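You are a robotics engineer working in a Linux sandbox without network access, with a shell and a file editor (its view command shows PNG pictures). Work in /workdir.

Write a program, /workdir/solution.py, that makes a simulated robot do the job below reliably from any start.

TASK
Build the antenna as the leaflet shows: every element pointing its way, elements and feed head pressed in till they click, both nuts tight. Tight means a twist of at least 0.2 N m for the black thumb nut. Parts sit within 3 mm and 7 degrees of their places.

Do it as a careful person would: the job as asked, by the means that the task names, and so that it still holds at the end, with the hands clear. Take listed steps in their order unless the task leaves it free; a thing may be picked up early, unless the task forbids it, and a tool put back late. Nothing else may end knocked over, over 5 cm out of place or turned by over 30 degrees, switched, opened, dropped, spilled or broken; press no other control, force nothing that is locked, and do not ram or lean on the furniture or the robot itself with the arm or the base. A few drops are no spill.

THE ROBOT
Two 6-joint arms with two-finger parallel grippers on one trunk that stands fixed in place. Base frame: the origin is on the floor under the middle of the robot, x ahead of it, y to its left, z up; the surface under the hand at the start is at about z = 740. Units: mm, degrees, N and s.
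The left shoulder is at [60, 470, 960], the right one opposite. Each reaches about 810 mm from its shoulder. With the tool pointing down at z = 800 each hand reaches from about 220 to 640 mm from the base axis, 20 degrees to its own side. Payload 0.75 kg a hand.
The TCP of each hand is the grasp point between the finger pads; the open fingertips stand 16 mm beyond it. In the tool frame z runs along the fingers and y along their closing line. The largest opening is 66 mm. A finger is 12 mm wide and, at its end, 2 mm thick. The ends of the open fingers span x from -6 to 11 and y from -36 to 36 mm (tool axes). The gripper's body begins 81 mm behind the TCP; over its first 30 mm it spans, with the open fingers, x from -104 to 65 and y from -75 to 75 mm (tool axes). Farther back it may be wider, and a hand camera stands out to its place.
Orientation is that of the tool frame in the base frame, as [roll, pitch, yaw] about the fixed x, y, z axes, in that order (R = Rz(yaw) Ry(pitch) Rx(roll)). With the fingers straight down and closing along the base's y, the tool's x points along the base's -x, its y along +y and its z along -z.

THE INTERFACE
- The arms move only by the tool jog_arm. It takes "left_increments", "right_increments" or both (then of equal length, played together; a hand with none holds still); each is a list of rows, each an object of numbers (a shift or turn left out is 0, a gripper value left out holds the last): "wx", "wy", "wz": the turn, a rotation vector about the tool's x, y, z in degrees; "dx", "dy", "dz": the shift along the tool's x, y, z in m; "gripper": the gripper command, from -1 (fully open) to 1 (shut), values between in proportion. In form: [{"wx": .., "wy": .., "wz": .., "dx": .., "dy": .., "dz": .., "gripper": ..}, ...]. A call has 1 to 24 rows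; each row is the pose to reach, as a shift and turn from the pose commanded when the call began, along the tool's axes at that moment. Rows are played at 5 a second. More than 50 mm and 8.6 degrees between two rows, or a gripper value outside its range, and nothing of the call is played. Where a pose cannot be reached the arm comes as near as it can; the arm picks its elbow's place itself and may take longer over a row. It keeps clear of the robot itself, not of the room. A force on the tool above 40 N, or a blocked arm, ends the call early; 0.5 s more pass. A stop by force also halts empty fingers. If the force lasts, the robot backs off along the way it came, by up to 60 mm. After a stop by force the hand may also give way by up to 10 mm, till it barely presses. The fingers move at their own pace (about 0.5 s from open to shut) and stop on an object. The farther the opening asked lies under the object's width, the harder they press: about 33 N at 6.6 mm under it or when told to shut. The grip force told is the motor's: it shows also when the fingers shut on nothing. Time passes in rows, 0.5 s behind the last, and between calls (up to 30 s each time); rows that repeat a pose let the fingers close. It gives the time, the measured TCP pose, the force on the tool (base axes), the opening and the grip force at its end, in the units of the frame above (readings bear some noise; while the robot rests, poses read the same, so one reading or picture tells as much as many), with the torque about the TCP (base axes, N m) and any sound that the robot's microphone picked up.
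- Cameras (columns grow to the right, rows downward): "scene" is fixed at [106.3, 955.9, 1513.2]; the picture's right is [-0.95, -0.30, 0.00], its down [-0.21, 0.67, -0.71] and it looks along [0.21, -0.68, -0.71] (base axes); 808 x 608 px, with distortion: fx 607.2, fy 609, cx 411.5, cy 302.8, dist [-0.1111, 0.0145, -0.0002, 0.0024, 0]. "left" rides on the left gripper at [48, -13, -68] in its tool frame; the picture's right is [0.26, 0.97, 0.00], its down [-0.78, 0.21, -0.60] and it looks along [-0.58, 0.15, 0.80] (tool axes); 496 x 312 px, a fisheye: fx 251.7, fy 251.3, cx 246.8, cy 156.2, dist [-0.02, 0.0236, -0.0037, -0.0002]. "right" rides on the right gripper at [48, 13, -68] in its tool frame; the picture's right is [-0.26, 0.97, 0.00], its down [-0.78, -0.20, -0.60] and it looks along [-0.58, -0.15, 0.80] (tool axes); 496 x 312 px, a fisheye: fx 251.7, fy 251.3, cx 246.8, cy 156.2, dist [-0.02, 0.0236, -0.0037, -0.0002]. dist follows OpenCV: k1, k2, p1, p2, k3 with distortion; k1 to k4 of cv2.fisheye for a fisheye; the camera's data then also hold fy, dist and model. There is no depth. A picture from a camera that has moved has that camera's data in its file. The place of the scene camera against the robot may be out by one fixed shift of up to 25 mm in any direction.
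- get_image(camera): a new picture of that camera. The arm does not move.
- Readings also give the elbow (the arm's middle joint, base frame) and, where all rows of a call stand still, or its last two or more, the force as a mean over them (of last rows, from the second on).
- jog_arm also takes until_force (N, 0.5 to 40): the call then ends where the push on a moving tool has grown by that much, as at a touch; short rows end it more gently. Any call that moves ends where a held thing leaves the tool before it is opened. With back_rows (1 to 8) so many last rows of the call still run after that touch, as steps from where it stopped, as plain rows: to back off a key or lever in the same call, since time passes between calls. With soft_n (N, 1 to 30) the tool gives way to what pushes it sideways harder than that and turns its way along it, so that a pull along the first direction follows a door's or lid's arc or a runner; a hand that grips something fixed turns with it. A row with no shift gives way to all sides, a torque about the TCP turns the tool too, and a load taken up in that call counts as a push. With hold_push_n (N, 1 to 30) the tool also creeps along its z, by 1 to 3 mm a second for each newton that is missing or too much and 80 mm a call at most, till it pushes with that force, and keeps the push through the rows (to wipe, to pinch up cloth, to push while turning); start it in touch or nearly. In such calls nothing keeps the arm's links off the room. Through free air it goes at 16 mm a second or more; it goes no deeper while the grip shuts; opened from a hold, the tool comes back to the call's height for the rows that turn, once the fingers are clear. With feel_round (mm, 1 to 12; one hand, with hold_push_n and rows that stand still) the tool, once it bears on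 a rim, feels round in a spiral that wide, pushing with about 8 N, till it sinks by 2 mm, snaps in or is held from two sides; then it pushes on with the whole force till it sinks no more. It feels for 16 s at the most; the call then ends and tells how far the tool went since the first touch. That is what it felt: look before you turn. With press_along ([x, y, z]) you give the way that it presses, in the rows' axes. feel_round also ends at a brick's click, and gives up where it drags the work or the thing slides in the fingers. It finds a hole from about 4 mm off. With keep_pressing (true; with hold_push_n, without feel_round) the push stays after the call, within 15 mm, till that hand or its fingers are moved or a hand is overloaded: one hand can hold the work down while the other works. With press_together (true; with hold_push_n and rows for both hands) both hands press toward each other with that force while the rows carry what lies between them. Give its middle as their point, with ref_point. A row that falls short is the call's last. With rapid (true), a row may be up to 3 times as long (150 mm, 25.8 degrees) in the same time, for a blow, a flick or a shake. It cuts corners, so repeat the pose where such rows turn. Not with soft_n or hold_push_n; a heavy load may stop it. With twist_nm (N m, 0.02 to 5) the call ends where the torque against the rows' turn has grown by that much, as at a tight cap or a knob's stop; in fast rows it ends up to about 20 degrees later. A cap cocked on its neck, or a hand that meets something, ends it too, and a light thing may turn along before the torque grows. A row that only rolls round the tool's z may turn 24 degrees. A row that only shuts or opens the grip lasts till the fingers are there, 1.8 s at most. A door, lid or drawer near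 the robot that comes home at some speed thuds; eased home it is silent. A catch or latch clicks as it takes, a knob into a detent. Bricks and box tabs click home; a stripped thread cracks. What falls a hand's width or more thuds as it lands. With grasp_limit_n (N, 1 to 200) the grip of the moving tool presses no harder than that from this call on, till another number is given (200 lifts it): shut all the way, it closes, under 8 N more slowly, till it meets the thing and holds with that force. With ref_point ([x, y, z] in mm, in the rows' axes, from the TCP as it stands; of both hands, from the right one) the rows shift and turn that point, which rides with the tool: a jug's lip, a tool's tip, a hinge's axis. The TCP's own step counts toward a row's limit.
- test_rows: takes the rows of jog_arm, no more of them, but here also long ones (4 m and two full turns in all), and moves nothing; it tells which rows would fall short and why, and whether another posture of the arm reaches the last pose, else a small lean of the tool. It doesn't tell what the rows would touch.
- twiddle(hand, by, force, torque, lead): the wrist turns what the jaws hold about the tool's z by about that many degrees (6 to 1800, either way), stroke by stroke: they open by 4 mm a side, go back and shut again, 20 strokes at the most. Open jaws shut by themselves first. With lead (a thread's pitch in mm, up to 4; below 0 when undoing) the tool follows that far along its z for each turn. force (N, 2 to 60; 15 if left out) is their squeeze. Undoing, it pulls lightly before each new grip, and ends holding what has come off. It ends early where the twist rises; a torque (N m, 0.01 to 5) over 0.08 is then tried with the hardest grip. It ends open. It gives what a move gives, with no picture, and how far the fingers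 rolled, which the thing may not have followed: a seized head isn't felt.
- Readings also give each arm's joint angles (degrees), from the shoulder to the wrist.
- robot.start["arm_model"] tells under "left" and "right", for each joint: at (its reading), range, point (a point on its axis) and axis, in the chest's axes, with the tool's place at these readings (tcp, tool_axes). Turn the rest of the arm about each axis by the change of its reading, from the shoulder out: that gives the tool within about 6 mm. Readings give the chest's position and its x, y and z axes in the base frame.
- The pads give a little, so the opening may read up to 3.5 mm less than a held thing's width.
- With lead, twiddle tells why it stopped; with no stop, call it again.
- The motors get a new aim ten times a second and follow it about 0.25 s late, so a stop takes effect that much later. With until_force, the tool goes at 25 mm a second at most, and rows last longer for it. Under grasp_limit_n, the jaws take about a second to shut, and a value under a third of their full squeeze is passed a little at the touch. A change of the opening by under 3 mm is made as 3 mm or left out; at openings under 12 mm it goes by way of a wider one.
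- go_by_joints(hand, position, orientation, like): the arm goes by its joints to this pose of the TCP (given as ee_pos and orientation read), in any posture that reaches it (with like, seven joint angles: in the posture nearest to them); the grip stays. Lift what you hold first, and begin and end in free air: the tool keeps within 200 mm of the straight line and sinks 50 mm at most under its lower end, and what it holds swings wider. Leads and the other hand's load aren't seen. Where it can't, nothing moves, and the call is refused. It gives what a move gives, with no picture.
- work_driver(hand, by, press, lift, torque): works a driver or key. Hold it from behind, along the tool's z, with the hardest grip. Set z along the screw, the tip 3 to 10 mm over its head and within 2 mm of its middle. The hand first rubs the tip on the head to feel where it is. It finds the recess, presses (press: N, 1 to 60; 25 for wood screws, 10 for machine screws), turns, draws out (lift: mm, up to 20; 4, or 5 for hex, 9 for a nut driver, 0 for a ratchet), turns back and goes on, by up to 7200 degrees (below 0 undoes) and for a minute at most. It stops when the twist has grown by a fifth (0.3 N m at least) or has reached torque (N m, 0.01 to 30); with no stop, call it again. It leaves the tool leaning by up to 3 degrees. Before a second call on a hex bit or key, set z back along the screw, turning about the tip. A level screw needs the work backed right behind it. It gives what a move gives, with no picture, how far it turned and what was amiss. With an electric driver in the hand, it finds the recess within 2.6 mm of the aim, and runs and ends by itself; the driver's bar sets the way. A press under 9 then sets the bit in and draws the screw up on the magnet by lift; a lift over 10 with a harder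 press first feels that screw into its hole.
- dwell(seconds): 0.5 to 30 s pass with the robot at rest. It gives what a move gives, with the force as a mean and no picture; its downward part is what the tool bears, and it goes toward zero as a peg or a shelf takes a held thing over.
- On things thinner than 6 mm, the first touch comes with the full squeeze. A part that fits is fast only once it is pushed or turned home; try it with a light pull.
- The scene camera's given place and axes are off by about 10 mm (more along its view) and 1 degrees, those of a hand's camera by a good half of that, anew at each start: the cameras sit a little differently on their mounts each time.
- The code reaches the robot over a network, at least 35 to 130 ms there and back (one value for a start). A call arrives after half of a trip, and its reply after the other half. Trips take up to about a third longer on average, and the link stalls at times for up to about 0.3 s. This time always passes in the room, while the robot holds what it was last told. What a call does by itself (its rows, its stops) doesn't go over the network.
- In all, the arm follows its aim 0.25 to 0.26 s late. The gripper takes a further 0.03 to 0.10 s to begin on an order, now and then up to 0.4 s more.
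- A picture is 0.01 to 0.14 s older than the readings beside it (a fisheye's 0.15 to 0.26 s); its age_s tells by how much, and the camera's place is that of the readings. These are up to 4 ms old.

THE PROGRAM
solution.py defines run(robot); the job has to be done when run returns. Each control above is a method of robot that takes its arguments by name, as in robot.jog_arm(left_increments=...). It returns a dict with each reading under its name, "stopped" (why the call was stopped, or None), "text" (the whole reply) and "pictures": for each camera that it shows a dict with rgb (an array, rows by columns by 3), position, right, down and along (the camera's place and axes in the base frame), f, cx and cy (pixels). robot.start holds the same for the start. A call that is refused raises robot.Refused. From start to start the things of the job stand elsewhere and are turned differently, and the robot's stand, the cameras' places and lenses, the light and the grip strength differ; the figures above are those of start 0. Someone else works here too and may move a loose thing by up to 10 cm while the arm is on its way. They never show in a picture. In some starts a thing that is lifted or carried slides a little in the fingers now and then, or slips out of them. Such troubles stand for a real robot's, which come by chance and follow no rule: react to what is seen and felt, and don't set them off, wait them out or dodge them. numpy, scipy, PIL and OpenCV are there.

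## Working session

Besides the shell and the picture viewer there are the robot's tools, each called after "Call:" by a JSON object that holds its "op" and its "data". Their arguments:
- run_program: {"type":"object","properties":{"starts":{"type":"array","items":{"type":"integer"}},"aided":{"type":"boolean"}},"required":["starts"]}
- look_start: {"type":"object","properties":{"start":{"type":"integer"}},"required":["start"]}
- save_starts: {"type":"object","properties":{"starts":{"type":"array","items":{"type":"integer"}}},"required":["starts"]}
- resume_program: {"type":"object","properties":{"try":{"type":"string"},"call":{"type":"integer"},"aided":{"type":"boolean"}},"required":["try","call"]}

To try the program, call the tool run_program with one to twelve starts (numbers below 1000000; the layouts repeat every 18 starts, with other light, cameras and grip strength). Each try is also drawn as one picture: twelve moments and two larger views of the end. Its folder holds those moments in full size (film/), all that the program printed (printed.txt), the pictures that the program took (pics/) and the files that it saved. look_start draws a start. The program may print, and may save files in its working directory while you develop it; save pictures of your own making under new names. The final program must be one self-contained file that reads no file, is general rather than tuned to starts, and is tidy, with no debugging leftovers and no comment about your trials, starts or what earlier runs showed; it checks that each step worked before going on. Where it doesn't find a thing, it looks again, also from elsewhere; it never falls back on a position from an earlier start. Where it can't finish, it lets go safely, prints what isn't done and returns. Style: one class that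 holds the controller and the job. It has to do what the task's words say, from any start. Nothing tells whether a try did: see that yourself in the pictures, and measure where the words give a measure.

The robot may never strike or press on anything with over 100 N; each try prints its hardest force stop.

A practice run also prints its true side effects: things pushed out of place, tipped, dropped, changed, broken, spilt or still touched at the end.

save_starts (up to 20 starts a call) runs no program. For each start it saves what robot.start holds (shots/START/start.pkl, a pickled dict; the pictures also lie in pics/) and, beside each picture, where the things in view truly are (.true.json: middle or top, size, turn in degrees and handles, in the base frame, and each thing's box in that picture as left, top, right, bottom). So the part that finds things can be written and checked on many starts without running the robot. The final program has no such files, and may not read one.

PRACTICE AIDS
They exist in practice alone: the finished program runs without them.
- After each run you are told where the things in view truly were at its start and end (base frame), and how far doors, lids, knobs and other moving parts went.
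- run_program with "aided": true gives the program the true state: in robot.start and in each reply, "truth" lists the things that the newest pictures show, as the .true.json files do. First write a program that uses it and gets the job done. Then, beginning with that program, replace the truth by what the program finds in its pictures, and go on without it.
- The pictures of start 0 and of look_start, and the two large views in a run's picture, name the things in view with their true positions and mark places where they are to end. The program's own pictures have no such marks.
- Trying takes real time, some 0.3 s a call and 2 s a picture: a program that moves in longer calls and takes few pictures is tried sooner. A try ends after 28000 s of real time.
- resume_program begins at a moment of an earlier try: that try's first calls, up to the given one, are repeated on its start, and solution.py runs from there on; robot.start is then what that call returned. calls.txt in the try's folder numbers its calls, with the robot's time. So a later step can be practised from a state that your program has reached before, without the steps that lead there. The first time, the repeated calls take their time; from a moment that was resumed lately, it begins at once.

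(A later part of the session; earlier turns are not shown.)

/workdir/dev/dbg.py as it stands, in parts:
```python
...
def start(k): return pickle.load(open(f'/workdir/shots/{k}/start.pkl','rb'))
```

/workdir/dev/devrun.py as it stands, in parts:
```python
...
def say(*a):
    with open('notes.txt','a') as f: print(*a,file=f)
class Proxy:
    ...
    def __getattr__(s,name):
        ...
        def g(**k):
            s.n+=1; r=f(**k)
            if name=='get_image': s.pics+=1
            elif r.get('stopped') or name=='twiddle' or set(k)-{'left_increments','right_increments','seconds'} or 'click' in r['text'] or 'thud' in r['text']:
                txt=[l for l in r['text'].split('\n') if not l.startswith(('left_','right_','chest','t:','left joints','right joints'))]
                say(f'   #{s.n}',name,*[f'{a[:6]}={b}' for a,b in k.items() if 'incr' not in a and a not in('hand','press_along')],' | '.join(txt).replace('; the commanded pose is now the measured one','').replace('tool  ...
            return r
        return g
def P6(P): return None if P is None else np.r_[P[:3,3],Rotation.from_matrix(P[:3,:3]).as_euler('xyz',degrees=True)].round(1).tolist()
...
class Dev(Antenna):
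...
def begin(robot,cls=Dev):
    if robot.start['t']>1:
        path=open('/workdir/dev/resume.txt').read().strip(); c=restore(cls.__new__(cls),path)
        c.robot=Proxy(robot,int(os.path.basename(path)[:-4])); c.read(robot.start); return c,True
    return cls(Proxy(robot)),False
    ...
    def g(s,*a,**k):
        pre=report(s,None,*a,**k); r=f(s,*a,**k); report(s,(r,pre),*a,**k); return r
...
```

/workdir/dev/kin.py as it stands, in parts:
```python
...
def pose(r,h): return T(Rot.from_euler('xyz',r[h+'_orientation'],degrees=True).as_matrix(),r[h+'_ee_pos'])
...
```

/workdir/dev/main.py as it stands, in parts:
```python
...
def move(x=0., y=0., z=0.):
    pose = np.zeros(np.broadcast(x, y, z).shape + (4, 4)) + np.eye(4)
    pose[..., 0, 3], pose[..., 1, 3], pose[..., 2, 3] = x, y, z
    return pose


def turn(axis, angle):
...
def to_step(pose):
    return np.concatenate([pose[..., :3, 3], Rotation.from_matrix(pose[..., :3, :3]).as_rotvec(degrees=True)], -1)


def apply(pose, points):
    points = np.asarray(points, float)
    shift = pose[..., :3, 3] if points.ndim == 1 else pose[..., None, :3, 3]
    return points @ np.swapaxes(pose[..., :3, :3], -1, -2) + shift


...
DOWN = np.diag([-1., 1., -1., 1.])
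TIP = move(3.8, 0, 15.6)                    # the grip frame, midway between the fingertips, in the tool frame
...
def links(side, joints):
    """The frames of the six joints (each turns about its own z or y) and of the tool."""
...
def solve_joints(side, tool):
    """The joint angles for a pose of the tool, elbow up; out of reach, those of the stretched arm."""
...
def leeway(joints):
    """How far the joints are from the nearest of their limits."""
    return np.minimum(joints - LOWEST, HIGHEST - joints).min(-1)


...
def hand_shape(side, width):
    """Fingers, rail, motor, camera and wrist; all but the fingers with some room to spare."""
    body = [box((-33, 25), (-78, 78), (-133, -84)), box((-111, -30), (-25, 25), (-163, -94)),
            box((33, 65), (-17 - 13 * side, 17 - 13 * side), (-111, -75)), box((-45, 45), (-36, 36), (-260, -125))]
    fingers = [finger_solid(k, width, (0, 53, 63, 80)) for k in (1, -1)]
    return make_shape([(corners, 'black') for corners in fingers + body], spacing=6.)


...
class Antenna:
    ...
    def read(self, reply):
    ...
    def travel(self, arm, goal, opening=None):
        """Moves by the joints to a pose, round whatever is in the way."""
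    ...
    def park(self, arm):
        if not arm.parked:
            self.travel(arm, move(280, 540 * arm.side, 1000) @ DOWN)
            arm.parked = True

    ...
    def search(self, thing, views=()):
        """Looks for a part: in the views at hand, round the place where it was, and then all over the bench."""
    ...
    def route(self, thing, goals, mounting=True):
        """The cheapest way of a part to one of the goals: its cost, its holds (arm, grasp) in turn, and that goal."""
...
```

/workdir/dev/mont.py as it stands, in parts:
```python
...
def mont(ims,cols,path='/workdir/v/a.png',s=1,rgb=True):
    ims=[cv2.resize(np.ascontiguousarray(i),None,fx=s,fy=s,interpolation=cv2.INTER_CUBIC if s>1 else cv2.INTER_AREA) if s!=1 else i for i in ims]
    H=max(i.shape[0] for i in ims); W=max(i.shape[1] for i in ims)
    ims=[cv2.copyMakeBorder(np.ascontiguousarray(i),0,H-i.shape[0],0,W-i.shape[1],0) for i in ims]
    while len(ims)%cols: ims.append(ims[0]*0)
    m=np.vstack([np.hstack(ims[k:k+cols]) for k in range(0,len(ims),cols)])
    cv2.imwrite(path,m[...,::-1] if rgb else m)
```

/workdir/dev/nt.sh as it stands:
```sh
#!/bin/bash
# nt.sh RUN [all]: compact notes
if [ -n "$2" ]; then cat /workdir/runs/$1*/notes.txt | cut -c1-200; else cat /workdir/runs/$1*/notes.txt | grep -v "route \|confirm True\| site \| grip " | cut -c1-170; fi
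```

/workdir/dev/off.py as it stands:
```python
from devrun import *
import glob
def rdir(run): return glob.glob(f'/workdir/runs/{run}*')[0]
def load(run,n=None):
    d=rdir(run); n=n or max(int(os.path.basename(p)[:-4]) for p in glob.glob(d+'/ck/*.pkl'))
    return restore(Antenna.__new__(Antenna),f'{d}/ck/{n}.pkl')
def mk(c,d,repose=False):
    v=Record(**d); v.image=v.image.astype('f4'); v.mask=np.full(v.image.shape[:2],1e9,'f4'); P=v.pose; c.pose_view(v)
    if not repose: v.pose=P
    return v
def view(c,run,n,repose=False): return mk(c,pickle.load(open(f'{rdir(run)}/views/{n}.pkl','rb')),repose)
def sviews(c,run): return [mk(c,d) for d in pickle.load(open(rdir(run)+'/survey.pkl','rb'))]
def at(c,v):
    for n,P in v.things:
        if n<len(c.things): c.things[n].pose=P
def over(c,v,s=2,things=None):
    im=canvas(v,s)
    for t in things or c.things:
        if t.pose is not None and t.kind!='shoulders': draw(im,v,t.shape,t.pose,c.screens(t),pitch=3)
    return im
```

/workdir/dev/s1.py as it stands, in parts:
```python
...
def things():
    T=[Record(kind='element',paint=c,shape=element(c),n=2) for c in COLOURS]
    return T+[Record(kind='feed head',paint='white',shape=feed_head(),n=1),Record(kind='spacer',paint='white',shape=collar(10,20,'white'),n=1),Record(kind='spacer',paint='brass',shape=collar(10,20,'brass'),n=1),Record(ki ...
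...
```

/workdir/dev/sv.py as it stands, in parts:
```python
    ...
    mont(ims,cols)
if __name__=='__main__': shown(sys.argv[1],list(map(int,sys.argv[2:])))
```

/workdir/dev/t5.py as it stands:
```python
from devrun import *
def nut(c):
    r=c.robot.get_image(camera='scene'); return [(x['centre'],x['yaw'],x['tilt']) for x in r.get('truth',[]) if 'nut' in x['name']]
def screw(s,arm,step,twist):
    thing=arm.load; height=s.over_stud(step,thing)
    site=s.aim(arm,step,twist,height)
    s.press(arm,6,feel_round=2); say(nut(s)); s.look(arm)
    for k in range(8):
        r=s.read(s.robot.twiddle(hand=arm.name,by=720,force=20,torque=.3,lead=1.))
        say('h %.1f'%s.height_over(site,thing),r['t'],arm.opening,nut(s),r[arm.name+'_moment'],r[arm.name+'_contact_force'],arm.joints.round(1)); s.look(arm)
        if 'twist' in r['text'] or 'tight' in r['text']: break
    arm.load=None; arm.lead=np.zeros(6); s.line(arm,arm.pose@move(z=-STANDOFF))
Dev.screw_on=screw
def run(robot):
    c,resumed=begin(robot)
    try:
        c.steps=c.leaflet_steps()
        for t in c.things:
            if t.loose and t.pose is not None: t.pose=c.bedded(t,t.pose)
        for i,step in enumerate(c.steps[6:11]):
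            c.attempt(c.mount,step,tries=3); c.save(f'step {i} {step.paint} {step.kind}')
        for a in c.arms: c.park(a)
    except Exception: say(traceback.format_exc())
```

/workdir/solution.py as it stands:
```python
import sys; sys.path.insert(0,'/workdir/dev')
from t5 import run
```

```bash
cd /workdir/dev; ./nt.sh 018 a
```

```text
 #190 route brass spacer14 2.3 l w20 p[-0.7, -0.7, -3.9] z[-0.18, -0.18, -0.97] y[-0.7, 0.7, 0.0]
  v59 confirm True [0.3, -0.0, -0.2, -3.0, 1.0, -0.0] head 0.2 sc 0.80/36 0.83/36
  v60 confirm True [-0.2, 0.0, 0.2, 1.1, 0.2, -0.5] head 0.4 sc 0.87/70 0.98/34
  #202 grip left 18.5 moved [0.2, 0.1, 0.5, -0.0, -0.0, -0.0]
 #203 route brass spacer14 1.0 l w20 p[-0.4, -0.4, -3.3] z[-0.18, -0.18, -0.97] y[-0.7, 0.7, 0.0]
  v61 load True [0.1, 0.0, -0.1, 0.0, -0.0, 0.0] sc 0.72/45 n1
   site [0.2, 0.1, 0.0, -0.0, -0.0, -0.0] sc 0.91/13
  v62 load True [0.0, 0.0, 0.0, -0.0, -0.0, -0.0] sc 0.75/45 n1
   site [0.4, -0.0, 0.0, -0.0, -0.0, -0.0] sc 0.89/13
   #214 jog_arm hold_p=9 feel_r=3 the left went: [-1.1, 0.7, -1.3]
   press [-0.0, -0.2, 60.1, -0.0, -0.2, -120.2] -> [-0.7, 1.3, -0.7, 0.5, -0.8, -122.7] False 18.2
  v63 inspect [-0.6, 0.4, 0.1, -0.1, -0.2, 0.0] sc 0.96/33
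== ck 219 step 0 brass spacer t=395 real=53 cpu=3 view=63
 #219 route white spacer15 0.9 l w20 p[0.0, 0.0, -4.0] z[0.0, 0.0, -1.0] y[0.5, 0.9, 0.0]
  v64 confirm True [0.2, 0.4, 0.2, 0.3, -0.2, 0.1] head 0.1 sc 0.84/38 0.84/38
  v65 confirm True [-0.2, 0.4, 0.6, -0.7, 0.4, 0.3] head 0.8 sc 0.82/77 0.86/39
  #230 grip left 18.2 moved [0.1, -1.0, -0.0, 0.4, 0.0, -0.0]
 #231 route white spacer15 1.1 l w20 p[-0.1, 0.1, -4.4] z[0.0, -0.0, -1.0] y[0.5, 0.9, 0.0]
  v66 load True [-0.3, 0.0, -0.0, 0.1, -0.1, -0.0] sc 0.97/51 n1
   site [0.6, -0.1, 0.0, 0.1, -0.1, 0.1] sc 0.80/38
   settle False 15 [-0.1  1.   2.3] [0.4, 0.1, 0.3]
  v67 load True [-0.0, -0.0, 0.1, 0.0, -0.1, 0.0] sc 0.96/51 n1
   site [0.4, -0.2, -0.0, 0.1, -0.1, 0.1] sc 0.79/35
   settle True 11 [0.4 0.4 0.3] [-0.2, 0.0, -0.2]
   #266 jog_arm hold_p=9 feel_r=3 the left went: [-0.1, -0.8, -40.2] | stopped in row 5 (left hand): sank
   press [0.5, 0.5, 60.3, -0.1, 0.2, 134.8] -> [0.4, 0.0, -0.4, 2.1, 0.5, 134.5] False 18.2
  v68 inspect [0.6, -0.3, -0.1, 0.2, 0.0, -0.0] sc 0.82/26
== ck 271 step 1 white spacer t=467 real=110 cpu=5 view=68
 #271 route many upper boom16 0.9 l w20 p[0.0, -174.0, -16.0] z[0.0, 0.0, -1.0] y[1.0, 0.0, 0.0]
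  v69 confirm False [-1.8, -1.8, -6.0, -1.8, 12.5, 0.2] head -3.7 sc 0.72/287 0.73/286
 #275 route many upper boom16 0.1 l w20 p[0.0, -174.0, -16.0] z[0.0, 0.0, -1.0] y[-1.0, 0.0, 0.0]
  v70 confirm False [0.9, 2.0, 10.6, 1.8, 0.5, 0.1] head 6.2 sc 0.85/307 0.85/307
 #279 route many upper boom16 0.0 l w20 p[0.0, -174.0, -16.0] z[0.0, 0.0, -1.0] y[-1.0, 0.0, 0.0]
  v71 confirm True [0.1, 0.1, 0.3, 0.5, -9.5, 0.0] head 1.8 sc 0.64/306 0.75/303
  v72 confirm True [0.5, -0.0, -0.2, -0.4, 10.0, -0.3] head 5.5 sc 0.78/665 0.85/354
!! the left arm cannot reach that far
 #287 route many upper boom16 0.0 l w20 p[0.0, -174.0, -16.0] z[0.0, 0.0, -1.0] y[-1.0, 0.0, 0.0]
  v73 confirm True [-1.0, 0.5, 2.7, 1.9, -0.4, 0.8] head -4.1 sc 0.63/283 0.69/281
  v74 confirm True [0.9, -0.4, -2.8, -1.8, -0.0, -0.6] head 4.8 sc 0.83/535 0.89/243
!! the left arm cannot reach that far
 #296 route many upper boom16 0.0 l w20 p[0.0, -174.0, -16.0] z[0.0, 0.0, -1.0] y[-1.0, 0.0, 0.0]
  v75 confirm True [0.8, -0.4, -4.4, -1.0, 0.0, -0.2] head 2.9 sc 0.77/308 0.81/307
  v76 confirm True [-0.3, 0.2, 2.1, 0.4, -0.1, 0.0] head 5.2 sc 0.81/579 0.87/270
!! the left arm cannot reach that far
Traceback (most recent call last):
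  File "/workdir/dev/t5.py", line 21, in run
    c.attempt(c.mount,step,tries=3); c.save(f'step {i} {step.paint} {step.kind}')
    ~~~~~~~~~^^^^^^^^^^^^^^^^^^^^^^
  File "/workdir/dev/main.py", line 1762, in attempt
    raise RuntimeError('too many mishaps')
RuntimeError: too many mishaps
```

```bash
cd /workdir/dev; export OMP_NUM_THREADS=1 OPENBLAS_NUM_THREADS=1; python3 - <<'E'
from off import *
c=load('018'); t=c.things[16]; a=c.arms[0]
v=view(c,'018',73); at(c,v); print(P6(t.pose)); r=c.route(t,(c.boom.pose@move(0,0,40))[None]); g=r.holds[0][1]
print(P6(t.pose@g['pose']),solve_joints(1,t.pose@g['pose']@inv(TIP)), P6(v.arms[0][0]))
v=view(c,'018',74); print(P6(v.arms[0][0]),v.readings)
ims=[]
for n in (69,71,72,74):
    v=view(c,'018',n); at(c,v); t.pose=move(268,348,768)@turn('z',0); ims.append(over(c,v,1.4))
mont(ims,2)
E
```

```text
[268.7, 348.5, 767.7, 0.3, 0.0, 0.2]
[269.2, 174.6, 750.7, 180.0, 0.3, -89.8] [ -54.44   25.02  118.31    0.26   36.96 -144.83] [229.3, 154.2, 832.9, -152.0, -16.2, -57.7]
[230.8, 154.9, 824.3, 167.4, -37.1, 30.5] [-84.74  19.39 122.    51.39  54.63  35.47]
```

View /workdir/v/a.png

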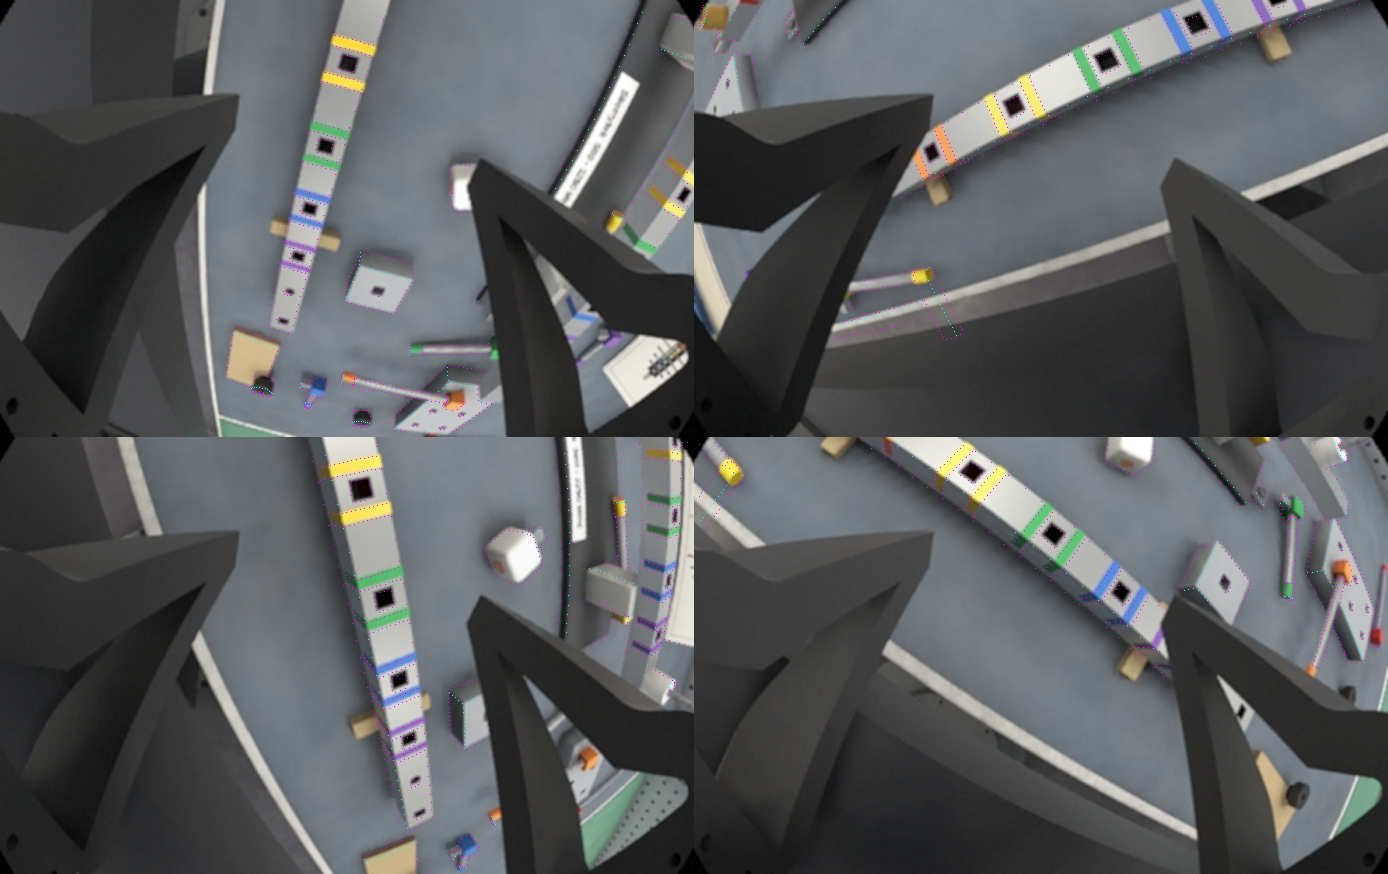

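```bash
cd /workdir/dev; export OMP_NUM_THREADS=1 OPENBLAS_NUM_THREADS=1; python3 - <<'E'
from off import *
c=load('018'); t=c.things[16]; a=c.arms[0]
for n in range(68,77):
    v=view(c,'018',n); print(n,v.side,v.call,P6(v.arms[0][0]),v.readings)
E
sed -n 272,300p ../runs/018_start0/calls.txt | tr '\n' ';'; grep -n "left_joint\|left joint" -r ../runs/018_start0/printed.txt | head -2
```

```text
68 1 270 [452.1, 54.3, 847.4, 178.4, 1.4, -75.0] [ -46.83   53.85   41.44    0.5    86.73 -149.38]
69 1 275 [281.2, 199.1, 851.2, -174.0, 0.5, 90.0] [-48.88  12.53 113.26  -4.3   58.    46.71]
70 1 279 [241.2, 172.4, 828.0, -155.3, -14.8, -46.5] [-76.76  13.74 123.96  39.96  49.73 121.64]
71 1 282 [241.0, 172.9, 827.8, -155.3, -14.7, -46.6] [-76.75  13.7  124.06  39.93  49.68 121.77]
72 1 287 [247.0, 181.8, 811.6, 164.3, -14.7, 65.2] [-71.28  14.97 123.36  32.08  45.29  25.25]
73 1 291 [229.3, 154.2, 832.9, -152.0, -16.2, -57.7] [-81.19  13.48 124.88  46.11  48.47 122.51]
74 1 296 [230.8, 154.9, 824.3, 167.4, -37.1, 30.5] [-84.74  19.39 122.    51.39  54.63  35.47]
75 1 299 [225.1, 145.7, 834.0, -153.3, -27.2, -43.3] [-85.08  16.15 123.65  51.57  52.08  98.04]
76 1 304 [227.0, 146.4, 829.8, 166.5, -41.4, 30.8] [-87.42  21.56 119.61  53.37  59.22  33.29]
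272 472.6 s jog_arm;273 476.1 s jog_arm;274 477.2 s dwell;275 477.3 s get_image;276 482.8 s jog_arm;277 483.6 s jog_arm;278 484.7 s dwell;279 484.9 s get_image;280 485.8 s jog_arm;281 486.9 s dwell;282 487.0 s get_image;283 491.4 s jog_arm;284 492.3 s jog_arm;285 493.1 s jog_arm;286 494.3 s dwell;287 494.4 s get_image;288 499.0 s jog_arm;289 500.2 s jog_arm;290 501.4 s dwell;291 501.5 s get_image;292 502.5 s jog_arm;293 505.8 s jog_arm;294 506.6 s jog_arm;295 507.7 s dwell;296 507.9 s get_image;297 510.8 s jog_arm;298 511.9 s dwell;299 512.1 s get_image;300 513.1 s jog_arm;
```

```bash
cd /workdir/dev; python3 - <<'E'
s=open('devrun.py').read()
s=s.replace("""            elif r.get('stopped') or name=='twiddle' or set(k)-{'left_increments','right_increments','seconds'} or 'click' in r['text'] or 'thud' in r['text']:
                txt=[l for l in r['text'].split('\\n') if not l.startswith(('left_','right_','chest','t:','left joints','right joints'))]
                say(""","""            else:
                txt=[l for l in r['text'].split('\\n') if l.strip() and not l.startswith(('left_','right_','chest','t:','left joints','right joints'))]
                if txt and name!='dwell' or set(k)-{'left_increments','right_increments','seconds'} or 'heard' in r['text']: say(""")
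open('devrun.py','w').write(s)
E
cat > t6.py <<'E'
from devrun import *
def run(robot):
    c,resumed=begin(robot)
    try:
        a=c.arms[0]; c.park(c.arms[1]); say(robot.start['text'][:900])
        for P in (move(281,199,851)@turn('z',-90)@DOWN, move(269,174,800)@turn('z',90)@DOWN, move(330,174,830)@turn('z',90)@DOWN, move(330,300,830)@turn('z',120)@DOWN):
            c.travel(a,P); say(P6(P),P6(a.pose),a.readings,c.reply['left_joint angles'])
    except Exception: say(traceback.format_exc())
E
sed -i 's/from t5 /from t6 /' ../solution.py; python3 -c "
import pickle
s=pickle.load(open('/workdir/shots/0/start.pkl','rb'))
for j in s['arm_model']['left']['joints'] if 'joints' in s['arm_model']['left'] else s['arm_model']['left'].items(): print(j)"
```

```text
('at', [51.59, 15.05, 0.0, 75.33, -0.02, 90.3, 51.49])
('range', [[-175.0, 175.0], [-104.0, 70.0], [0.0, 0.0], [2.0, 178.0], [-175.0, 175.0], [-105.0, 126.0], [-175.0, 175.0]])
('point', [[60.0, 470.0, -48.0], [60.0, 470.0, 0.0], [60.0, 470.0, 0.0], [144.1, 363.9, 274.2], [268.4, 207.2, 272.9], [330.5, 128.8, 272.2], [329.8, 129.8, 167.5]])
('axis', [[0.0, 0.0, -1.0], [0.7836, 0.6212, 0.0], [0.0, 0.0, 0.0], [0.7836, 0.6212, 0.0], [-0.6212, 0.7836, 0.0067], [0.7836, 0.6212, 0.0004], [0.0071, -0.0097, 0.9999]])
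('slides', [False, False, False, False, False, False, False])
('tcp', [329.2, 130.7, 72.5])
('tool_axes', [[-1.0, 0.0009, 0.0063], [0.0009, 1.0, 0.0096], [-0.0063, 0.0097, -0.9999]])
```

Call:
{"op": "resume_program", "data": {"try": "013_start0", "call": 190}}

```text
start 0: the program ran to its end; ended at 352 s after 6 calls; force stops 0; side effects: none; picture: runs/019_start0/film.png
truly, at the start (base frame, mm): upper boom middle [268.0, 174.0, 758.0], turned -90.0 degrees; red antenna element middle [568.0, 428.0, 747.0], turned 74.0 degrees; red antenna element middle [595.0, -278.0, 747.0], turned -4.0 degrees; orange antenna element middle [579.0, 236.0, 747.0], turned 180.0 degrees; orange antenna element middle [404.0, -77.0, 761.0], turned 89.0 degrees; yellow antenna element middle [206.0, 367.0, 747.0], turned -98.0 degrees; yellow antenna element middle [494.0, 118.0, 752.0], turned -75.0 degrees; green antenna element middle [369.0, 593.0, 747.0], turned -87.0 degrees; green antenna element middle [431.0, -7.0, 747.0], turned -158.0 degrees; blue antenna element middle [543.0, 315.0, 747.0], turned 141.0 degrees; blue antenna element middle [315.0, -173.0, 747.0], turned -91.0 degrees; purple antenna element middle [248.0, 598.0, 748.0], turned -170.0 degrees; purple antenna element middle [589.0, 21.0, 748.0], turned -87.0 degrees; brass spacer middle [258.0, 646.0, 750.0], turned -179.0 degrees; white spacer middle [352.0, 327.0, 750.0], turned 5.0 degrees; black thumb nut middle [260.0, -161.0, 756.0], turned 130.0 degrees
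truly, at the end (base frame, mm): upper boom middle [268.0, 174.0, 758.0], turned -90.0 degrees; red antenna element middle [568.0, 428.0, 747.0], turned 74.0 degrees; red antenna element middle [595.0, -278.0, 747.0], turned -4.0 degrees; orange antenna element middle [579.0, 236.0, 747.0], turned 180.0 degrees; orange antenna element middle [404.0, -77.0, 761.0], turned 89.0 degrees; yellow antenna element middle [206.0, 367.0, 747.0], turned -98.0 degrees; yellow antenna element middle [494.0, 118.0, 752.0], turned -75.0 degrees; green antenna element middle [369.0, 593.0, 747.0], turned -87.0 degrees; green antenna element middle [431.0, -7.0, 747.0], turned -158.0 degrees; blue antenna element middle [543.0, 315.0, 747.0], turned 141.0 degrees; blue antenna element middle [315.0, -173.0, 747.0], turned -91.0 degrees; purple antenna element middle [248.0, 598.0, 748.0], turned -170.0 degrees; purple antenna element middle [589.0, 21.0, 748.0], turned -87.0 degrees; brass spacer middle [258.0, 646.0, 750.0], turned -179.0 degrees; white spacer middle [352.0, 327.0, 750.0], turned 5.0 degrees; black thumb nut middle [260.0, -161.0, 756.0], turned 130.0 degrees
```

```bash
cd /workdir/dev; cat ../runs/019*/notes.txt | tail -22 | cut -c1-420
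```

```text
left_contact_force: [3.6, 0.4, -0.4]
left_mean force: [3.1, 0.88, -0.06]
left_moment: [0.04, -0.06, 0.0]
left_gripper_width: 65.9
left_finger_force: 0.1
left_joint angles: [-17.7, -23.4, 0.0, 122.3, -0.2, 80.9, -19.9]
left_elbow: [-1.0, 450.0, 1259.0]
right_ee_pos: [290.8, -217.9, 977.6]
right_orientation: [180.0, -0.2, 107.7]
right_contact_force: [4.0, 3.9, 0.4]
right_mean force: [4.31, 4.0, 0.67]
right_moment: [-0.11, 0.12, -0.02]
right_gripper_width: 65.9
right_finger_force: 0.1
right_joint angles: [47.4, -1.2, 0.0, 107.4, 0.2, 73.6, 119.6]
right_elbow: [96.0, -431.1, 1261.1]
chest position: [0.1, 0.1, 959.9]
chest axes: [[1.0, 0.0, 0.0], [0.0, 1.0, 0.0], [0.0, 0.0, 1.0]]
[281.0, 199.0, 851.0, 180.0, 0.0, 90.0] [280.1, 200.0, 848.9, -179.6, -0.1, 89.6] [-51.71  10.57 116.43   1.04  53.33  41.27] [51.7, 10.6, 0.0, 116.4, -1.1, 53.4, -41.3]
[269.0, 174.0, 800.0, -180.0, 0.0, -90.0] [270.8, 173.1, 799.3, -179.7, -0.1, -90.1] [ -55.02   18.04  117.19    1.56   44.55 -142.73] [55.0, 18.0, 0.0, 117.2, -1.5, 44.6, 142.7]
[330.0, 174.0, 830.0, -180.0, 0.0, -90.0] [328.9, 175.6, 829.4, 179.8, 0.3, -89.8] [ -47.86   19.65  106.91    1.31   53.8  -135.74] [47.9, 19.6, 0.0, 106.9, -1.3, 53.7, 135.7]
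[330.0, 300.0, 830.0, 180.0, 0.0, -60.0] [333.1, 297.9, 830.8, 179.9, -0.5, -59.8] [ -32.31    7.63  125.22    0.82   46.8  -149.78] [32.3, 7.6, 0.0, 125.2, -0.8, 46.8, 149.7]
```

```bash
cd /workdir/dev; cat > t6.py <<'E'
from devrun import *
import re
def test(c,a,poses):
    S=to_step(inv(a.tool)@poses@inv(TIP))
    rows=[dict(zip(('dx','dy','dz','wx','wy','wz'),(s*[.001,.001,.001,1,1,1]).tolist())) for s in S]
    return c.robot.robot.test_rows(**{a.name+'_increments':rows})
def run(robot):
    c,resumed=begin(robot); out=[]
    try:
        a=c.arms[0]; c.park(c.arms[1]); c.travel(a,move(380,150,900)@DOWN)
        k=0
        for az in (0,20,45):
          for z in (800,950):
            for yaw in (0,90,-90,-150):
              for tilt in (0,25):
                R=np.arange(380,140,-10.)
                poses=turn('z',az)@move(R,0,z)@turn('y',-tilt)@turn('z',yaw-az)@DOWN
                r=test(c,a,poses); out.append((az,z,yaw,tilt,poses,r['text']))
                if k<3: say(r['text'][:900]); k+=1
        pickle.dump(out,open('out.pkl','wb'))
    except Exception: say(traceback.format_exc())
E
```

```text
(no output)
```

Call:
{"op": "run_program", "data": {"starts": [0]}}

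```text
start 0: the program ran to its end; ended at 15 s after 50 calls; force stops 0; side effects: none; picture: runs/020_start0/film.png
truly, at the start (base frame, mm): upper boom middle [268.0, 174.0, 758.0], turned -90.0 degrees; red antenna element middle [568.0, 428.0, 747.0], turned 74.0 degrees; red antenna element middle [595.0, -278.0, 747.0], turned -4.0 degrees; orange antenna element middle [579.0, 236.0, 747.0], turned 180.0 degrees; orange antenna element middle [404.0, -77.0, 761.0], turned 89.0 degrees; yellow antenna element middle [206.0, 367.0, 747.0], turned -98.0 degrees; yellow antenna element middle [494.0, 118.0, 752.0], turned -75.0 degrees; green antenna element middle [369.0, 593.0, 747.0], turned -87.0 degrees; green antenna element middle [431.0, -7.0, 747.0], turned -158.0 degrees; blue antenna element middle [543.0, 315.0, 747.0], turned 141.0 degrees; blue antenna element middle [315.0, -173.0, 747.0], turned -91.0 degrees; purple antenna element middle [248.0, 598.0, 748.0], turned -170.0 degrees; purple antenna element middle [589.0, 21.0, 748.0], turned -87.0 degrees; brass spacer middle [258.0, 646.0, 750.0], turned -179.0 degrees; white spacer middle [352.0, 327.0, 750.0], turned 5.0 degrees; black thumb nut middle [260.0, -161.0, 756.0], turned 130.0 degrees
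truly, at the end (base frame, mm): upper boom middle [268.0, 174.0, 758.0], turned -90.0 degrees; red antenna element middle [568.0, 428.0, 747.0], turned 74.0 degrees; red antenna element middle [595.0, -278.0, 747.0], turned -4.0 degrees; orange antenna element middle [579.0, 236.0, 747.0], turned 180.0 degrees; orange antenna element middle [404.0, -77.0, 761.0], turned 89.0 degrees; yellow antenna element middle [206.0, 367.0, 747.0], turned -98.0 degrees; yellow antenna element middle [494.0, 118.0, 752.0], turned -75.0 degrees; green antenna element middle [369.0, 593.0, 747.0], turned -87.0 degrees; green antenna element middle [431.0, -7.0, 747.0], turned -158.0 degrees; blue antenna element middle [543.0, 315.0, 747.0], turned 141.0 degrees; blue antenna element middle [315.0, -173.0, 747.0], turned -91.0 degrees; purple antenna element middle [248.0, 598.0, 748.0], turned -170.0 degrees; purple antenna element middle [589.0, 21.0, 748.0], turned -87.0 degrees; brass spacer middle [258.0, 646.0, 750.0], turned -179.0 degrees; white spacer middle [352.0, 327.0, 750.0], turned 5.0 degrees; black thumb nut middle [260.0, -161.0, 756.0], turned 130.0 degrees
```

```bash
cd /workdir/dev; cat ../runs/020*/notes.txt | tail -22 | cut -c1-600
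```

```text
left hand would fall short: row 21, 22, 23, 24 (row 21: the arm would meet the robot's body; short by 8.0 mm and 0.0 degrees; no clear posture reaches the last pose from here)
left hand would fall short: row 19, 20, 21, 22, 23, 24 (row 19: the arm would meet the robot's body; short by 6.0 mm and 0.0 degrees; no clear posture reaches the last pose from here)
left hand would fall short: row 17, 18, 19, 20, 21, 22, 23, 24 (row 17: the arm would meet the robot's body; short by 5.0 mm and 0.0 degrees; no clear posture reaches the last pose from here)
```

```bash
cd /workdir/dev; python3 - <<'E'
from off import *
import re
O=pickle.load(open('../runs/020_start0/out.pkl','rb'))
for az,z,yaw,tilt,poses,txt in O:
    m=re.search(r'\(row (\d+): ([^;]*); short by ([\d.]+) mm and ([\d.]+)',txt)
    if not m: print(az,z,yaw,tilt,txt[:50]); continue
    i=int(m[1])-1; P=turn('z',az)@move(float(m[3]))@turn('z',-az)@poses[i]; J=solve_joints(1,P@inv(TIP)); F=links(1,J)
    H=apply(P,hand_shape(1,66).corners); w=F[4][:3,3]
    print(az,z,yaw,tilt,m[2][-12:],'R %.0f'%norm(P[:2,3]),'hand minR %.0f minx %.0f'%(norm(H[:,:2],axis=1).min(),H[:,0].min()),'wrist',w.round(),'%.0f'%norm(w[:2]),'lee %.0f'%leeway(J))
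E
```

```text
0 800 0 0 robot's body R 188 hand minR 123 minx 123 wrist [ 192.    0. 1015.] 192 lee 29
0 800 0 25 robot's body R 206 hand minR 66 minx 55 wrist [118.   0. 997.] 118 lee 30
0 800 90 0 robot's body R 225 hand minR 149 minx 147 wrist [ 225.    4. 1015.] 225 lee 9
0 800 90 25 he shoulder) R 322 hand minR 185 minx 179 wrist [231.   4. 995.] 231 lee -7
0 800 -90 0 robot's body R 225 hand minR 149 minx 147 wrist [ 225.   -4. 1015.] 225 lee 27
0 800 -90 25 robot's body R 257 hand minR 123 minx 114 wrist [166.  -4. 995.] 166 lee 27
0 800 -150 0 robot's body R 216 hand minR 113 minx 107 wrist [ 213.   -2. 1015.] 213 lee 28
0 800 -150 25 robot's body R 252 hand minR 91 minx 85 wrist [158.  -2. 994.] 158 lee 28
0 950 0 0 every row is in reach
0 950 0 25 every row is in reach
0 950 90 0 every row is in reach
0 950 90 25 he shoulder) R 232 hand minR 100 minx 89 wrist [ 141.    4. 1145.] 141 lee -6
0 950 -90 0 every row is in reach
0 950 -90 25 every row is in reach
0 950 -150 0 every row is in reach
0 950 -150 25 every row is in reach
20 800 0 0 robot's body R 200 hand minR 129 minx 123 wrist [ 192.   68. 1015.] 204 lee 38
20 800 0 25 robot's body R 224 hand minR 67 minx 65 wrist [128.  45. 997.] 136 lee 36
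20 800 90 0 robot's body R 241 hand minR 159 minx 148 wrist [ 226.   86. 1015.] 242 lee 13
20 800 90 25 he shoulder) R 342 hand minR 190 minx 184 wrist [236.  90. 996.] 252 lee -7
20 800 -90 0 robot's body R 241 hand minR 156 minx 148 wrist [ 226.   79. 1015.] 240 lee 38
20 800 -90 25 robot's body R 271 hand minR 120 minx 117 wrist [169.  58. 995.] 179 lee 36
20 800 -150 0 robot's body R 232 hand minR 118 minx 109 wrist [ 215.   77. 1015.] 228 lee 38
20 800 -150 25 robot's body R 261 hand minR 89 minx 82 wrist [157.  56. 994.] 167 lee 36
20 950 0 0 every row is in reach
20 950 0 25 every row is in reach
20 950 90 0 every row is in reach
20 950 90 25 he shoulder) R 238 hand minR 89 minx 86 wrist [ 138.   54. 1146.] 148 lee -6
20 950 -90 0 every row is in reach
20 950 -90 25 every row is in reach
20 950 -150 0 every row is in reach
20 950 -150 25 every row is in reach
45 800 0 0 robot's body R 265 hand minR 196 minx 122 wrist [ 191.  187. 1015.] 268 lee 27
45 800 0 25 robot's body R 305 hand minR 143 minx 93 wrist [155. 151. 996.] 216 lee 41
45 800 90 0 robot's body R 319 hand minR 249 minx 148 wrist [ 226.  229. 1015.] 322 lee 25
45 800 90 25 he shoulder) R 380 hand minR 218 minx 153 wrist [204. 208. 996.] 291 lee -6
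45 800 -90 0 robot's body R 319 hand minR 231 minx 148 wrist [ 226.  222. 1015.] 316 lee 26
45 800 -90 25 robot's body R 355 hand minR 193 minx 136 wrist [187. 183. 994.] 262 lee 37
45 800 -150 0 robot's body R 308 hand minR 194 minx 109 wrist [ 214.  216. 1015.] 304 lee 26
45 800 -150 25 robot's body R 331 hand minR 159 minx 83 wrist [167. 168. 994.] 237 lee 38
45 950 0 0 every row is in reach
45 950 0 25 every row is in reach
45 950 90 0 every row is in reach
45 950 90 25 he shoulder) R 252 hand minR 90 minx 63 wrist [ 114.  117. 1146.] 163 lee -6
45 950 -90 0 every row is in reach
45 950 -90 25 every row is in reach
45 950 -150 0 every row is in reach
45 950 -150 25 every row is in reach
```

```bash
cd /workdir/dev; cat > t6.py <<'E'
from devrun import *
import re
def test(c,a,poses):
    S=to_step(inv(a.tool)@poses@inv(TIP))
    rows=[dict(zip(('dx','dy','dz','wx','wy','wz'),(s*[.001,.001,.001,1,1,1]).tolist())) for s in S]
    return c.robot.robot.test_rows(**{a.name+'_increments':rows})
def run(robot):
    c,resumed=begin(robot); out=[]; rng=np.random.default_rng(1)
    try:
        a=c.arms[0]; c.park(c.arms[1])
        for op,y0,N in ((66,150,250),(17,150,150),(17,450,250),(17,680,80)):
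            c.travel(a,move(400,y0,900)@DOWN,op); n=0
            while n<N:
                R=np.arange(380,140,-10.)
                y=y0+rng.uniform(-130,130); z=rng.choice([745,rng.uniform(745,900)])
                az=rng.uniform(0,360); tilt=rng.uniform(0,50)
                poses=move(R,y,z)@turn('z',az)@turn('y',tilt)@turn('z',rng.uniform(0,360))@DOWN
                J=solve_joints(1,poses@inv(TIP))
                if leeway(J[:15]).min()<0 or abs(J[0,5]-a.readings[5])>165: continue
                n+=1; r=test(c,a,poses); out.append((op,poses,r['text']))
        pickle.dump(out,open('out.pkl','wb'))
    except Exception: say(traceback.format_exc())
E
```

```text
(no output)
```

Call:
{"op": "run_program", "data": {"starts": [0]}}

```text
start 0: the program ran to its end; ended at 110 s after 735 calls; force stops 0; side effects: none; picture: runs/021_start0/film.png
truly, at the start (base frame, mm): upper boom middle [268.0, 174.0, 758.0], turned -90.0 degrees; red antenna element middle [568.0, 428.0, 747.0], turned 74.0 degrees; red antenna element middle [595.0, -278.0, 747.0], turned -4.0 degrees; orange antenna element middle [579.0, 236.0, 747.0], turned 180.0 degrees; orange antenna element middle [404.0, -77.0, 761.0], turned 89.0 degrees; yellow antenna element middle [206.0, 367.0, 747.0], turned -98.0 degrees; yellow antenna element middle [494.0, 118.0, 752.0], turned -75.0 degrees; green antenna element middle [369.0, 593.0, 747.0], turned -87.0 degrees; green antenna element middle [431.0, -7.0, 747.0], turned -158.0 degrees; blue antenna element middle [543.0, 315.0, 747.0], turned 141.0 degrees; blue antenna element middle [315.0, -173.0, 747.0], turned -91.0 degrees; purple antenna element middle [248.0, 598.0, 748.0], turned -170.0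 degrees; purple antenna element middle [589.0, 21.0, 748.0], turned -87.0 degrees; brass spacer middle [258.0, 646.0, 750.0], turned -179.0 degrees; white spacer middle [352.0, 327.0, 750.0], turned 5.0 degrees; black thumb nut middle [260.0, -161.0, 756.0], turned 130.0 degrees
truly, at the end (base frame, mm): upper boom middle [268.0, 174.0, 758.0], turned -90.0 degrees; red antenna element middle [568.0, 428.0, 747.0], turned 74.0 degrees; red antenna element middle [595.0, -278.0, 747.0], turned -4.0 degrees; orange antenna element middle [579.0, 236.0, 747.0], turned 180.0 degrees; orange antenna element middle [404.0, -77.0, 761.0], turned 89.0 degrees; yellow antenna element middle [206.0, 367.0, 747.0], turned -98.0 degrees; yellow antenna element middle [494.0, 118.0, 752.0], turned -75.0 degrees; green antenna element middle [369.0, 593.0, 747.0], turned -87.0 degrees; green antenna element middle [431.0, -7.0, 747.0], turned -158.0 degrees; blue antenna element middle [543.0, 315.0, 747.0], turned 141.0 degrees; blue antenna element middle [315.0, -173.0, 747.0], turned -91.0 degrees; purple antenna element middle [248.0, 598.0, 748.0], turned -170.0 degrees; purple antenna element middle [589.0, 21.0, 748.0], turned -87.0 degrees; brass spacer middle [258.0, 646.0, 750.0], turned -179.0 degrees; white spacer middle [352.0, 327.0, 750.0], turned 5.0 degrees; black thumb nut middle [260.0, -161.0, 756.0], turned 130.0 degrees
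```

```bash
cd /workdir/dev; cat > k1.py <<'E'
from off import *
import re,collections
O=pickle.load(open('../runs/021_start0/out.pkl','rb')); D=[]; cnt=collections.Counter(); free=[]
for op,poses,txt in O:
    m=re.search(r'\(row (\d+): ([^;]*); short by ([\d.]+) mm and ([\d.]+)',txt)
    cnt[re.sub(r'[\d.]+','',m[2])[:50] if m else txt[:30]]+=1
    if not m: free.append(poses[-1]); continue
    i=int(m[1])-1
    if i>0: free.append(poses[i-1])
    if i>0 and 'body' in m[2]: D.append((op,move(float(m[3]))@poses[i]))
ops=np.array([d[0] for d in D]); P=np.array([d[1] for d in D]); free=np.array(free)
if __name__=='__main__':
  print(cnt)
  def sd(pts,X,Z):
    dx,dz=pts[...,0]-X,pts[...,2]-Z
    return np.where((dx>0)&(dz>0),np.hypot(dx,dz),np.maximum(dx,dz))
  def model(p,P):
    X,Z,x0,x1,y1,z0,z1,r=p
    c=box((x0,x1),(-y1,y1),(z0,z1)); pts=np.vstack([np.linspace(c[i],c[j],15) for i in range(8) for j in range(i) if bin(i^j).count('1')==1])
    return sd(apply(P,pts),X,Z).min(1)-r
  for op in (66,17):
    S=P[(ops==op)&(P[:,1,3]<290)]
    r=least_squares(lambda p:np.r_[model(p,S),(p[0]-130)/50],[130,800,-30,30,60,-100,0,10],loss='soft_l1'); print(op,len(S),r.x,np.percentile(abs(r.fun),[50,90,100]))
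  S=P[P[:,1,3]>290]; e=model(r.x,S)
  for y in range(300,820,50): k=(S[:,1,3]>y)&(S[:,1,3]<y+50); print(y,k.sum(),np.percentile(e[k],[0,20,50,80,100]) if k.any() else '')
E
python3 k1.py
```

```text
Counter({"the arm would meet the robot's body": 541, 'every row is in reach': 145, 'joint  at its end ( is at the shoulder)': 35, "the arm can't take that pose from this posture": 9})
66 197 [ 152.24  837.02   -4.28   -4.28   23.65 -130.18  -70.45   69.18] [ 4.62 14.7  59.84]
17 116 [ 217.21  897.96  -19.62   12.22   24.53 -185.89  -64.51  -30.21] [ 3.22 18.34 42.3 ]
300 21 [-17.23  -0.27  12.28  24.98  42.87]
350 37 [-3.52  2.78 15.7  28.75 67.64]
400 37 [-9.33  5.79 21.88 43.49 77.11]
450 38 [-7.84  5.09 18.68 51.46 84.18]
500 55 [-3.23  5.76 14.32 41.56 86.89]
550 32 [-5.8   0.03  4.56 25.36 55.64]
600 5 [-36.99 -28.28 -12.35   2.69  12.29]
650 3 [-31.6  -17.56   3.51   6.14   7.88]
700 0 
750 0 
800 0 
```

```bash
cd /workdir/dev; export OMP_NUM_THREADS=1 OPENBLAS_NUM_THREADS=1; cat > k2.py <<'E'
from k1 import *
def sd(pts,X,Z):
    dx,dz=pts[...,0]-X,pts[...,2]-Z
    return np.where((dx>0)&(dz>0),np.hypot(dx,dz),np.maximum(dx,dz))
sel=P[:,1,3]<300; S=P[sel]; rng=np.random.default_rng(0)
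def model(p,P):
    s=p[2:].reshape(-1,4); s=np.vstack([s,s*[1,-1,1,1]])
    return (sd(apply(P,s[:,:3]),p[0],p[1])-s[:,3]).min(1)
for n in (1,2,3,4):
    best=None
    for it in range(25):
        p0=np.r_[130,rng.uniform(760,860),np.c_[rng.uniform(-50,40,n),rng.uniform(0,50,n),rng.uniform(-150,0,n),rng.uniform(10,50,n)].ravel()]
        r=least_squares(lambda p:np.r_[model(p,S),(p[0]-130)/20],p0,loss='soft_l1',max_nfev=60)
        if best is None or r.cost<best.cost: best=r
    print(n,best.x[:2],best.x[2:].reshape(-1,4).round().tolist(),np.percentile(abs(best.fun),[50,90,100]))
e=model(best.x,P)
for y in range(0,820,50): k=(P[:,1,3]>y)&(P[:,1,3]<y+50); print(y,k.sum(),np.percentile(e[k],[0,20,50,80,100]) if k.any() else '')
print([np.percentile(e[sel&(ops==o)],[10,50,90]) for o in (66,17)])
E
python3 k2.py
```

```text
1 [-284.37  657.98] [[-7.0, 25.0, -95.0, 537.0]] [ 7.6  26.29 70.37]
2 [245.23 874.05] [[2.0, 17.0, 2.0, -55.0], [-16.0, 10.0, -125.0, -4.0]] [ 4.8  19.55 37.22]
3 [223.53 863.02] [[-76.0, 0.0, -123.0, -8.0], [-1.0, 39.0, -106.0, -10.0], [3.0, 24.0, -2.0, -37.0]] [ 4.21 15.84 27.96]
4 [230.74 878.9 ] [[3.0, 29.0, -8.0, -46.0], [-82.0, 2.0, -125.0, -21.0], [33.0, 0.0, -104.0, -30.0], [-6.0, 51.0, -103.0, -28.0]] [ 3.51 13.31 26.91]
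0 39 [-22.44  -7.81  -0.65   2.6   16.47]
50 43 [-26.91  -6.12  -0.39   3.09  12.85]
100 66 [-19.42  -6.88  -0.13   3.34  25.63]
150 72 [-21.89  -4.49   0.22   3.79  21.57]
200 61 [-25.8   -4.61   0.5    6.35  18.21]
250 32 [-19.4   -4.94   0.57   4.89  12.  ]
300 21 [-20.55  -4.36  -0.56   3.8   52.45]
350 37 [-26.2   -6.08  -1.81   5.92  48.36]
400 37 [-24.79  -3.62   5.42  28.17  58.45]
450 38 [-21.49  -8.76   7.24  36.21  71.4 ]
500 55 [-26.99  -7.62   1.13  18.52  65.32]
550 32 [-22.55 -12.54  -2.11   5.99  34.64]
600 5 [-49.35 -41.84 -23.68 -13.73   8.73]
650 3 [-20.92 -15.97  -8.54  -4.21  -1.32]
700 0 
750 0 
800 0 
[array([-1.74,  1.89, 10.38]), array([-16.59,  -5.88,   0.14])]
```

```bash
cd /workdir/dev; export OMP_NUM_THREADS=1 OPENBLAS_NUM_THREADS=1; cat > k2.py <<'E'
from k1 import *
def sd(pts,X,Z):
    dx,dz=pts[...,0]-X,pts[...,2]-Z
    return np.where((dx>0)&(dz>0),np.hypot(dx,dz),np.maximum(dx,dz))
sel=P[:,1,3]<300; S=P[sel]; W=ops[sel]; rng=np.random.default_rng(0)
def model(p,P,W,nf):
    s=p[2:].reshape(-1,4); pts=np.tile(s[:,:3],(len(P),1,1)); pts[:,:nf,1]+=W[:,None]/2
    pts=np.concatenate([pts,pts*[1,-1,1]],1)
    return (sd(np.einsum('nij,nkj->nki',P[:,:3,:3],pts)+P[:,None,:3,3],p[0],p[1])-np.tile(s[:,3],2)).min(1)
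if __name__=='__main__':
 for nf,nb in ((1,0),(1,1),(2,1),(2,2),(3,3)):
    best=None; n=nf+nb
    for it in range(20):
        p0=np.r_[150,rng.uniform(760,860),np.c_[rng.uniform(-20,20,nf),rng.uniform(0,20,nf),rng.uniform(-80,0,nf),rng.uniform(10,40,nf)].ravel(),np.c_[rng.uniform(-80,40,nb),rng.uniform(0,50,nb),rng.uniform(-150,-80,nb),rng.uniform(20,50,nb)].ravel()]
        r=least_squares(lambda p:np.r_[model(p,S,W,nf),(p[0]-150)/2],p0,loss='soft_l1',max_nfev=60)
        if best is None or r.cost<best.cost: best=r
    print(nf,nb,best.x[:2],best.x[2:].reshape(-1,4).round().tolist(),np.percentile(abs(best.fun),[50,90,100]))
 e=model(best.x,P,ops,nf)
 for y in range(0,700,50): k=(P[:,1,3]>y)&(P[:,1,3]<y+50); print(y,k.sum(),np.percentile(e[k],[0,20,50,80,100]) if k.any() else '')
E
python3 k2.py
```

```text
1 0 [-14.1  770.74] [[-7.0, -6.0, -98.0, 249.0]] [ 5.84 23.34 82.05]
1 1 [234.75 878.11] [[-2.0, -8.0, -27.0, -33.0], [-14.0, 17.0, -132.0, -2.0]] [ 4.89 15.67 42.38]
2 1 [146.73 823.15] [[-0.0, 3.0, -15.0, 40.0], [-4.0, 3.0, -107.0, 72.0], [-110.0, 15.0, -130.0, 37.0]] [ 3.6  10.16 20.49]
2 2 [148.78 826.56] [[-5.0, 13.0, -106.0, 62.0], [-1.0, 3.0, -16.0, 37.0], [77.0, 13.0, -94.0, 9.0], [-110.0, 15.0, -132.0, 34.0]] [ 2.82  9.77 23.56]
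3 3 [188.7  851.79] [[-1.0, 2.0, -15.0, -4.0], [-30.0, 26.0, -69.0, -12.0], [22.0, 29.0, -64.0, -15.0], [44.0, -0.0, -110.0, 1.0], [-113.0, 16.0, -134.0, -10.0], [-4.0, 66.0, -108.0, -0.0]] [ 2.1   6.67 21.21]
0 39 [-9.28 -3.87  0.1   1.8   9.82]
50 43 [-11.48  -2.7   -0.2    1.33   7.03]
100 66 [-10.83  -2.75  -0.16   1.93  21.21]
150 72 [-10.53  -4.31   0.4    2.34  11.94]
200 61 [-10.92  -1.94   0.39   3.54  16.88]
250 32 [-6.02 -2.12  0.03  2.54  6.02]
300 21 [-2.72 -1.22  1.66  6.43 55.44]
350 37 [-7.07 -2.7   1.19 10.87 45.36]
400 37 [-10.31  -1.09   8.07  27.87  55.47]
450 38 [-5.03  0.51 12.14 38.02 59.74]
500 55 [-9.16 -2.19  2.87 19.54 58.52]
550 32 [-22.13  -3.64  -0.16   7.25  39.48]
600 5 [-31.17 -26.66 -22.98  -3.64   8.54]
650 3 [-25.49 -18.27  -7.43  -1.23   2.9 ]
```

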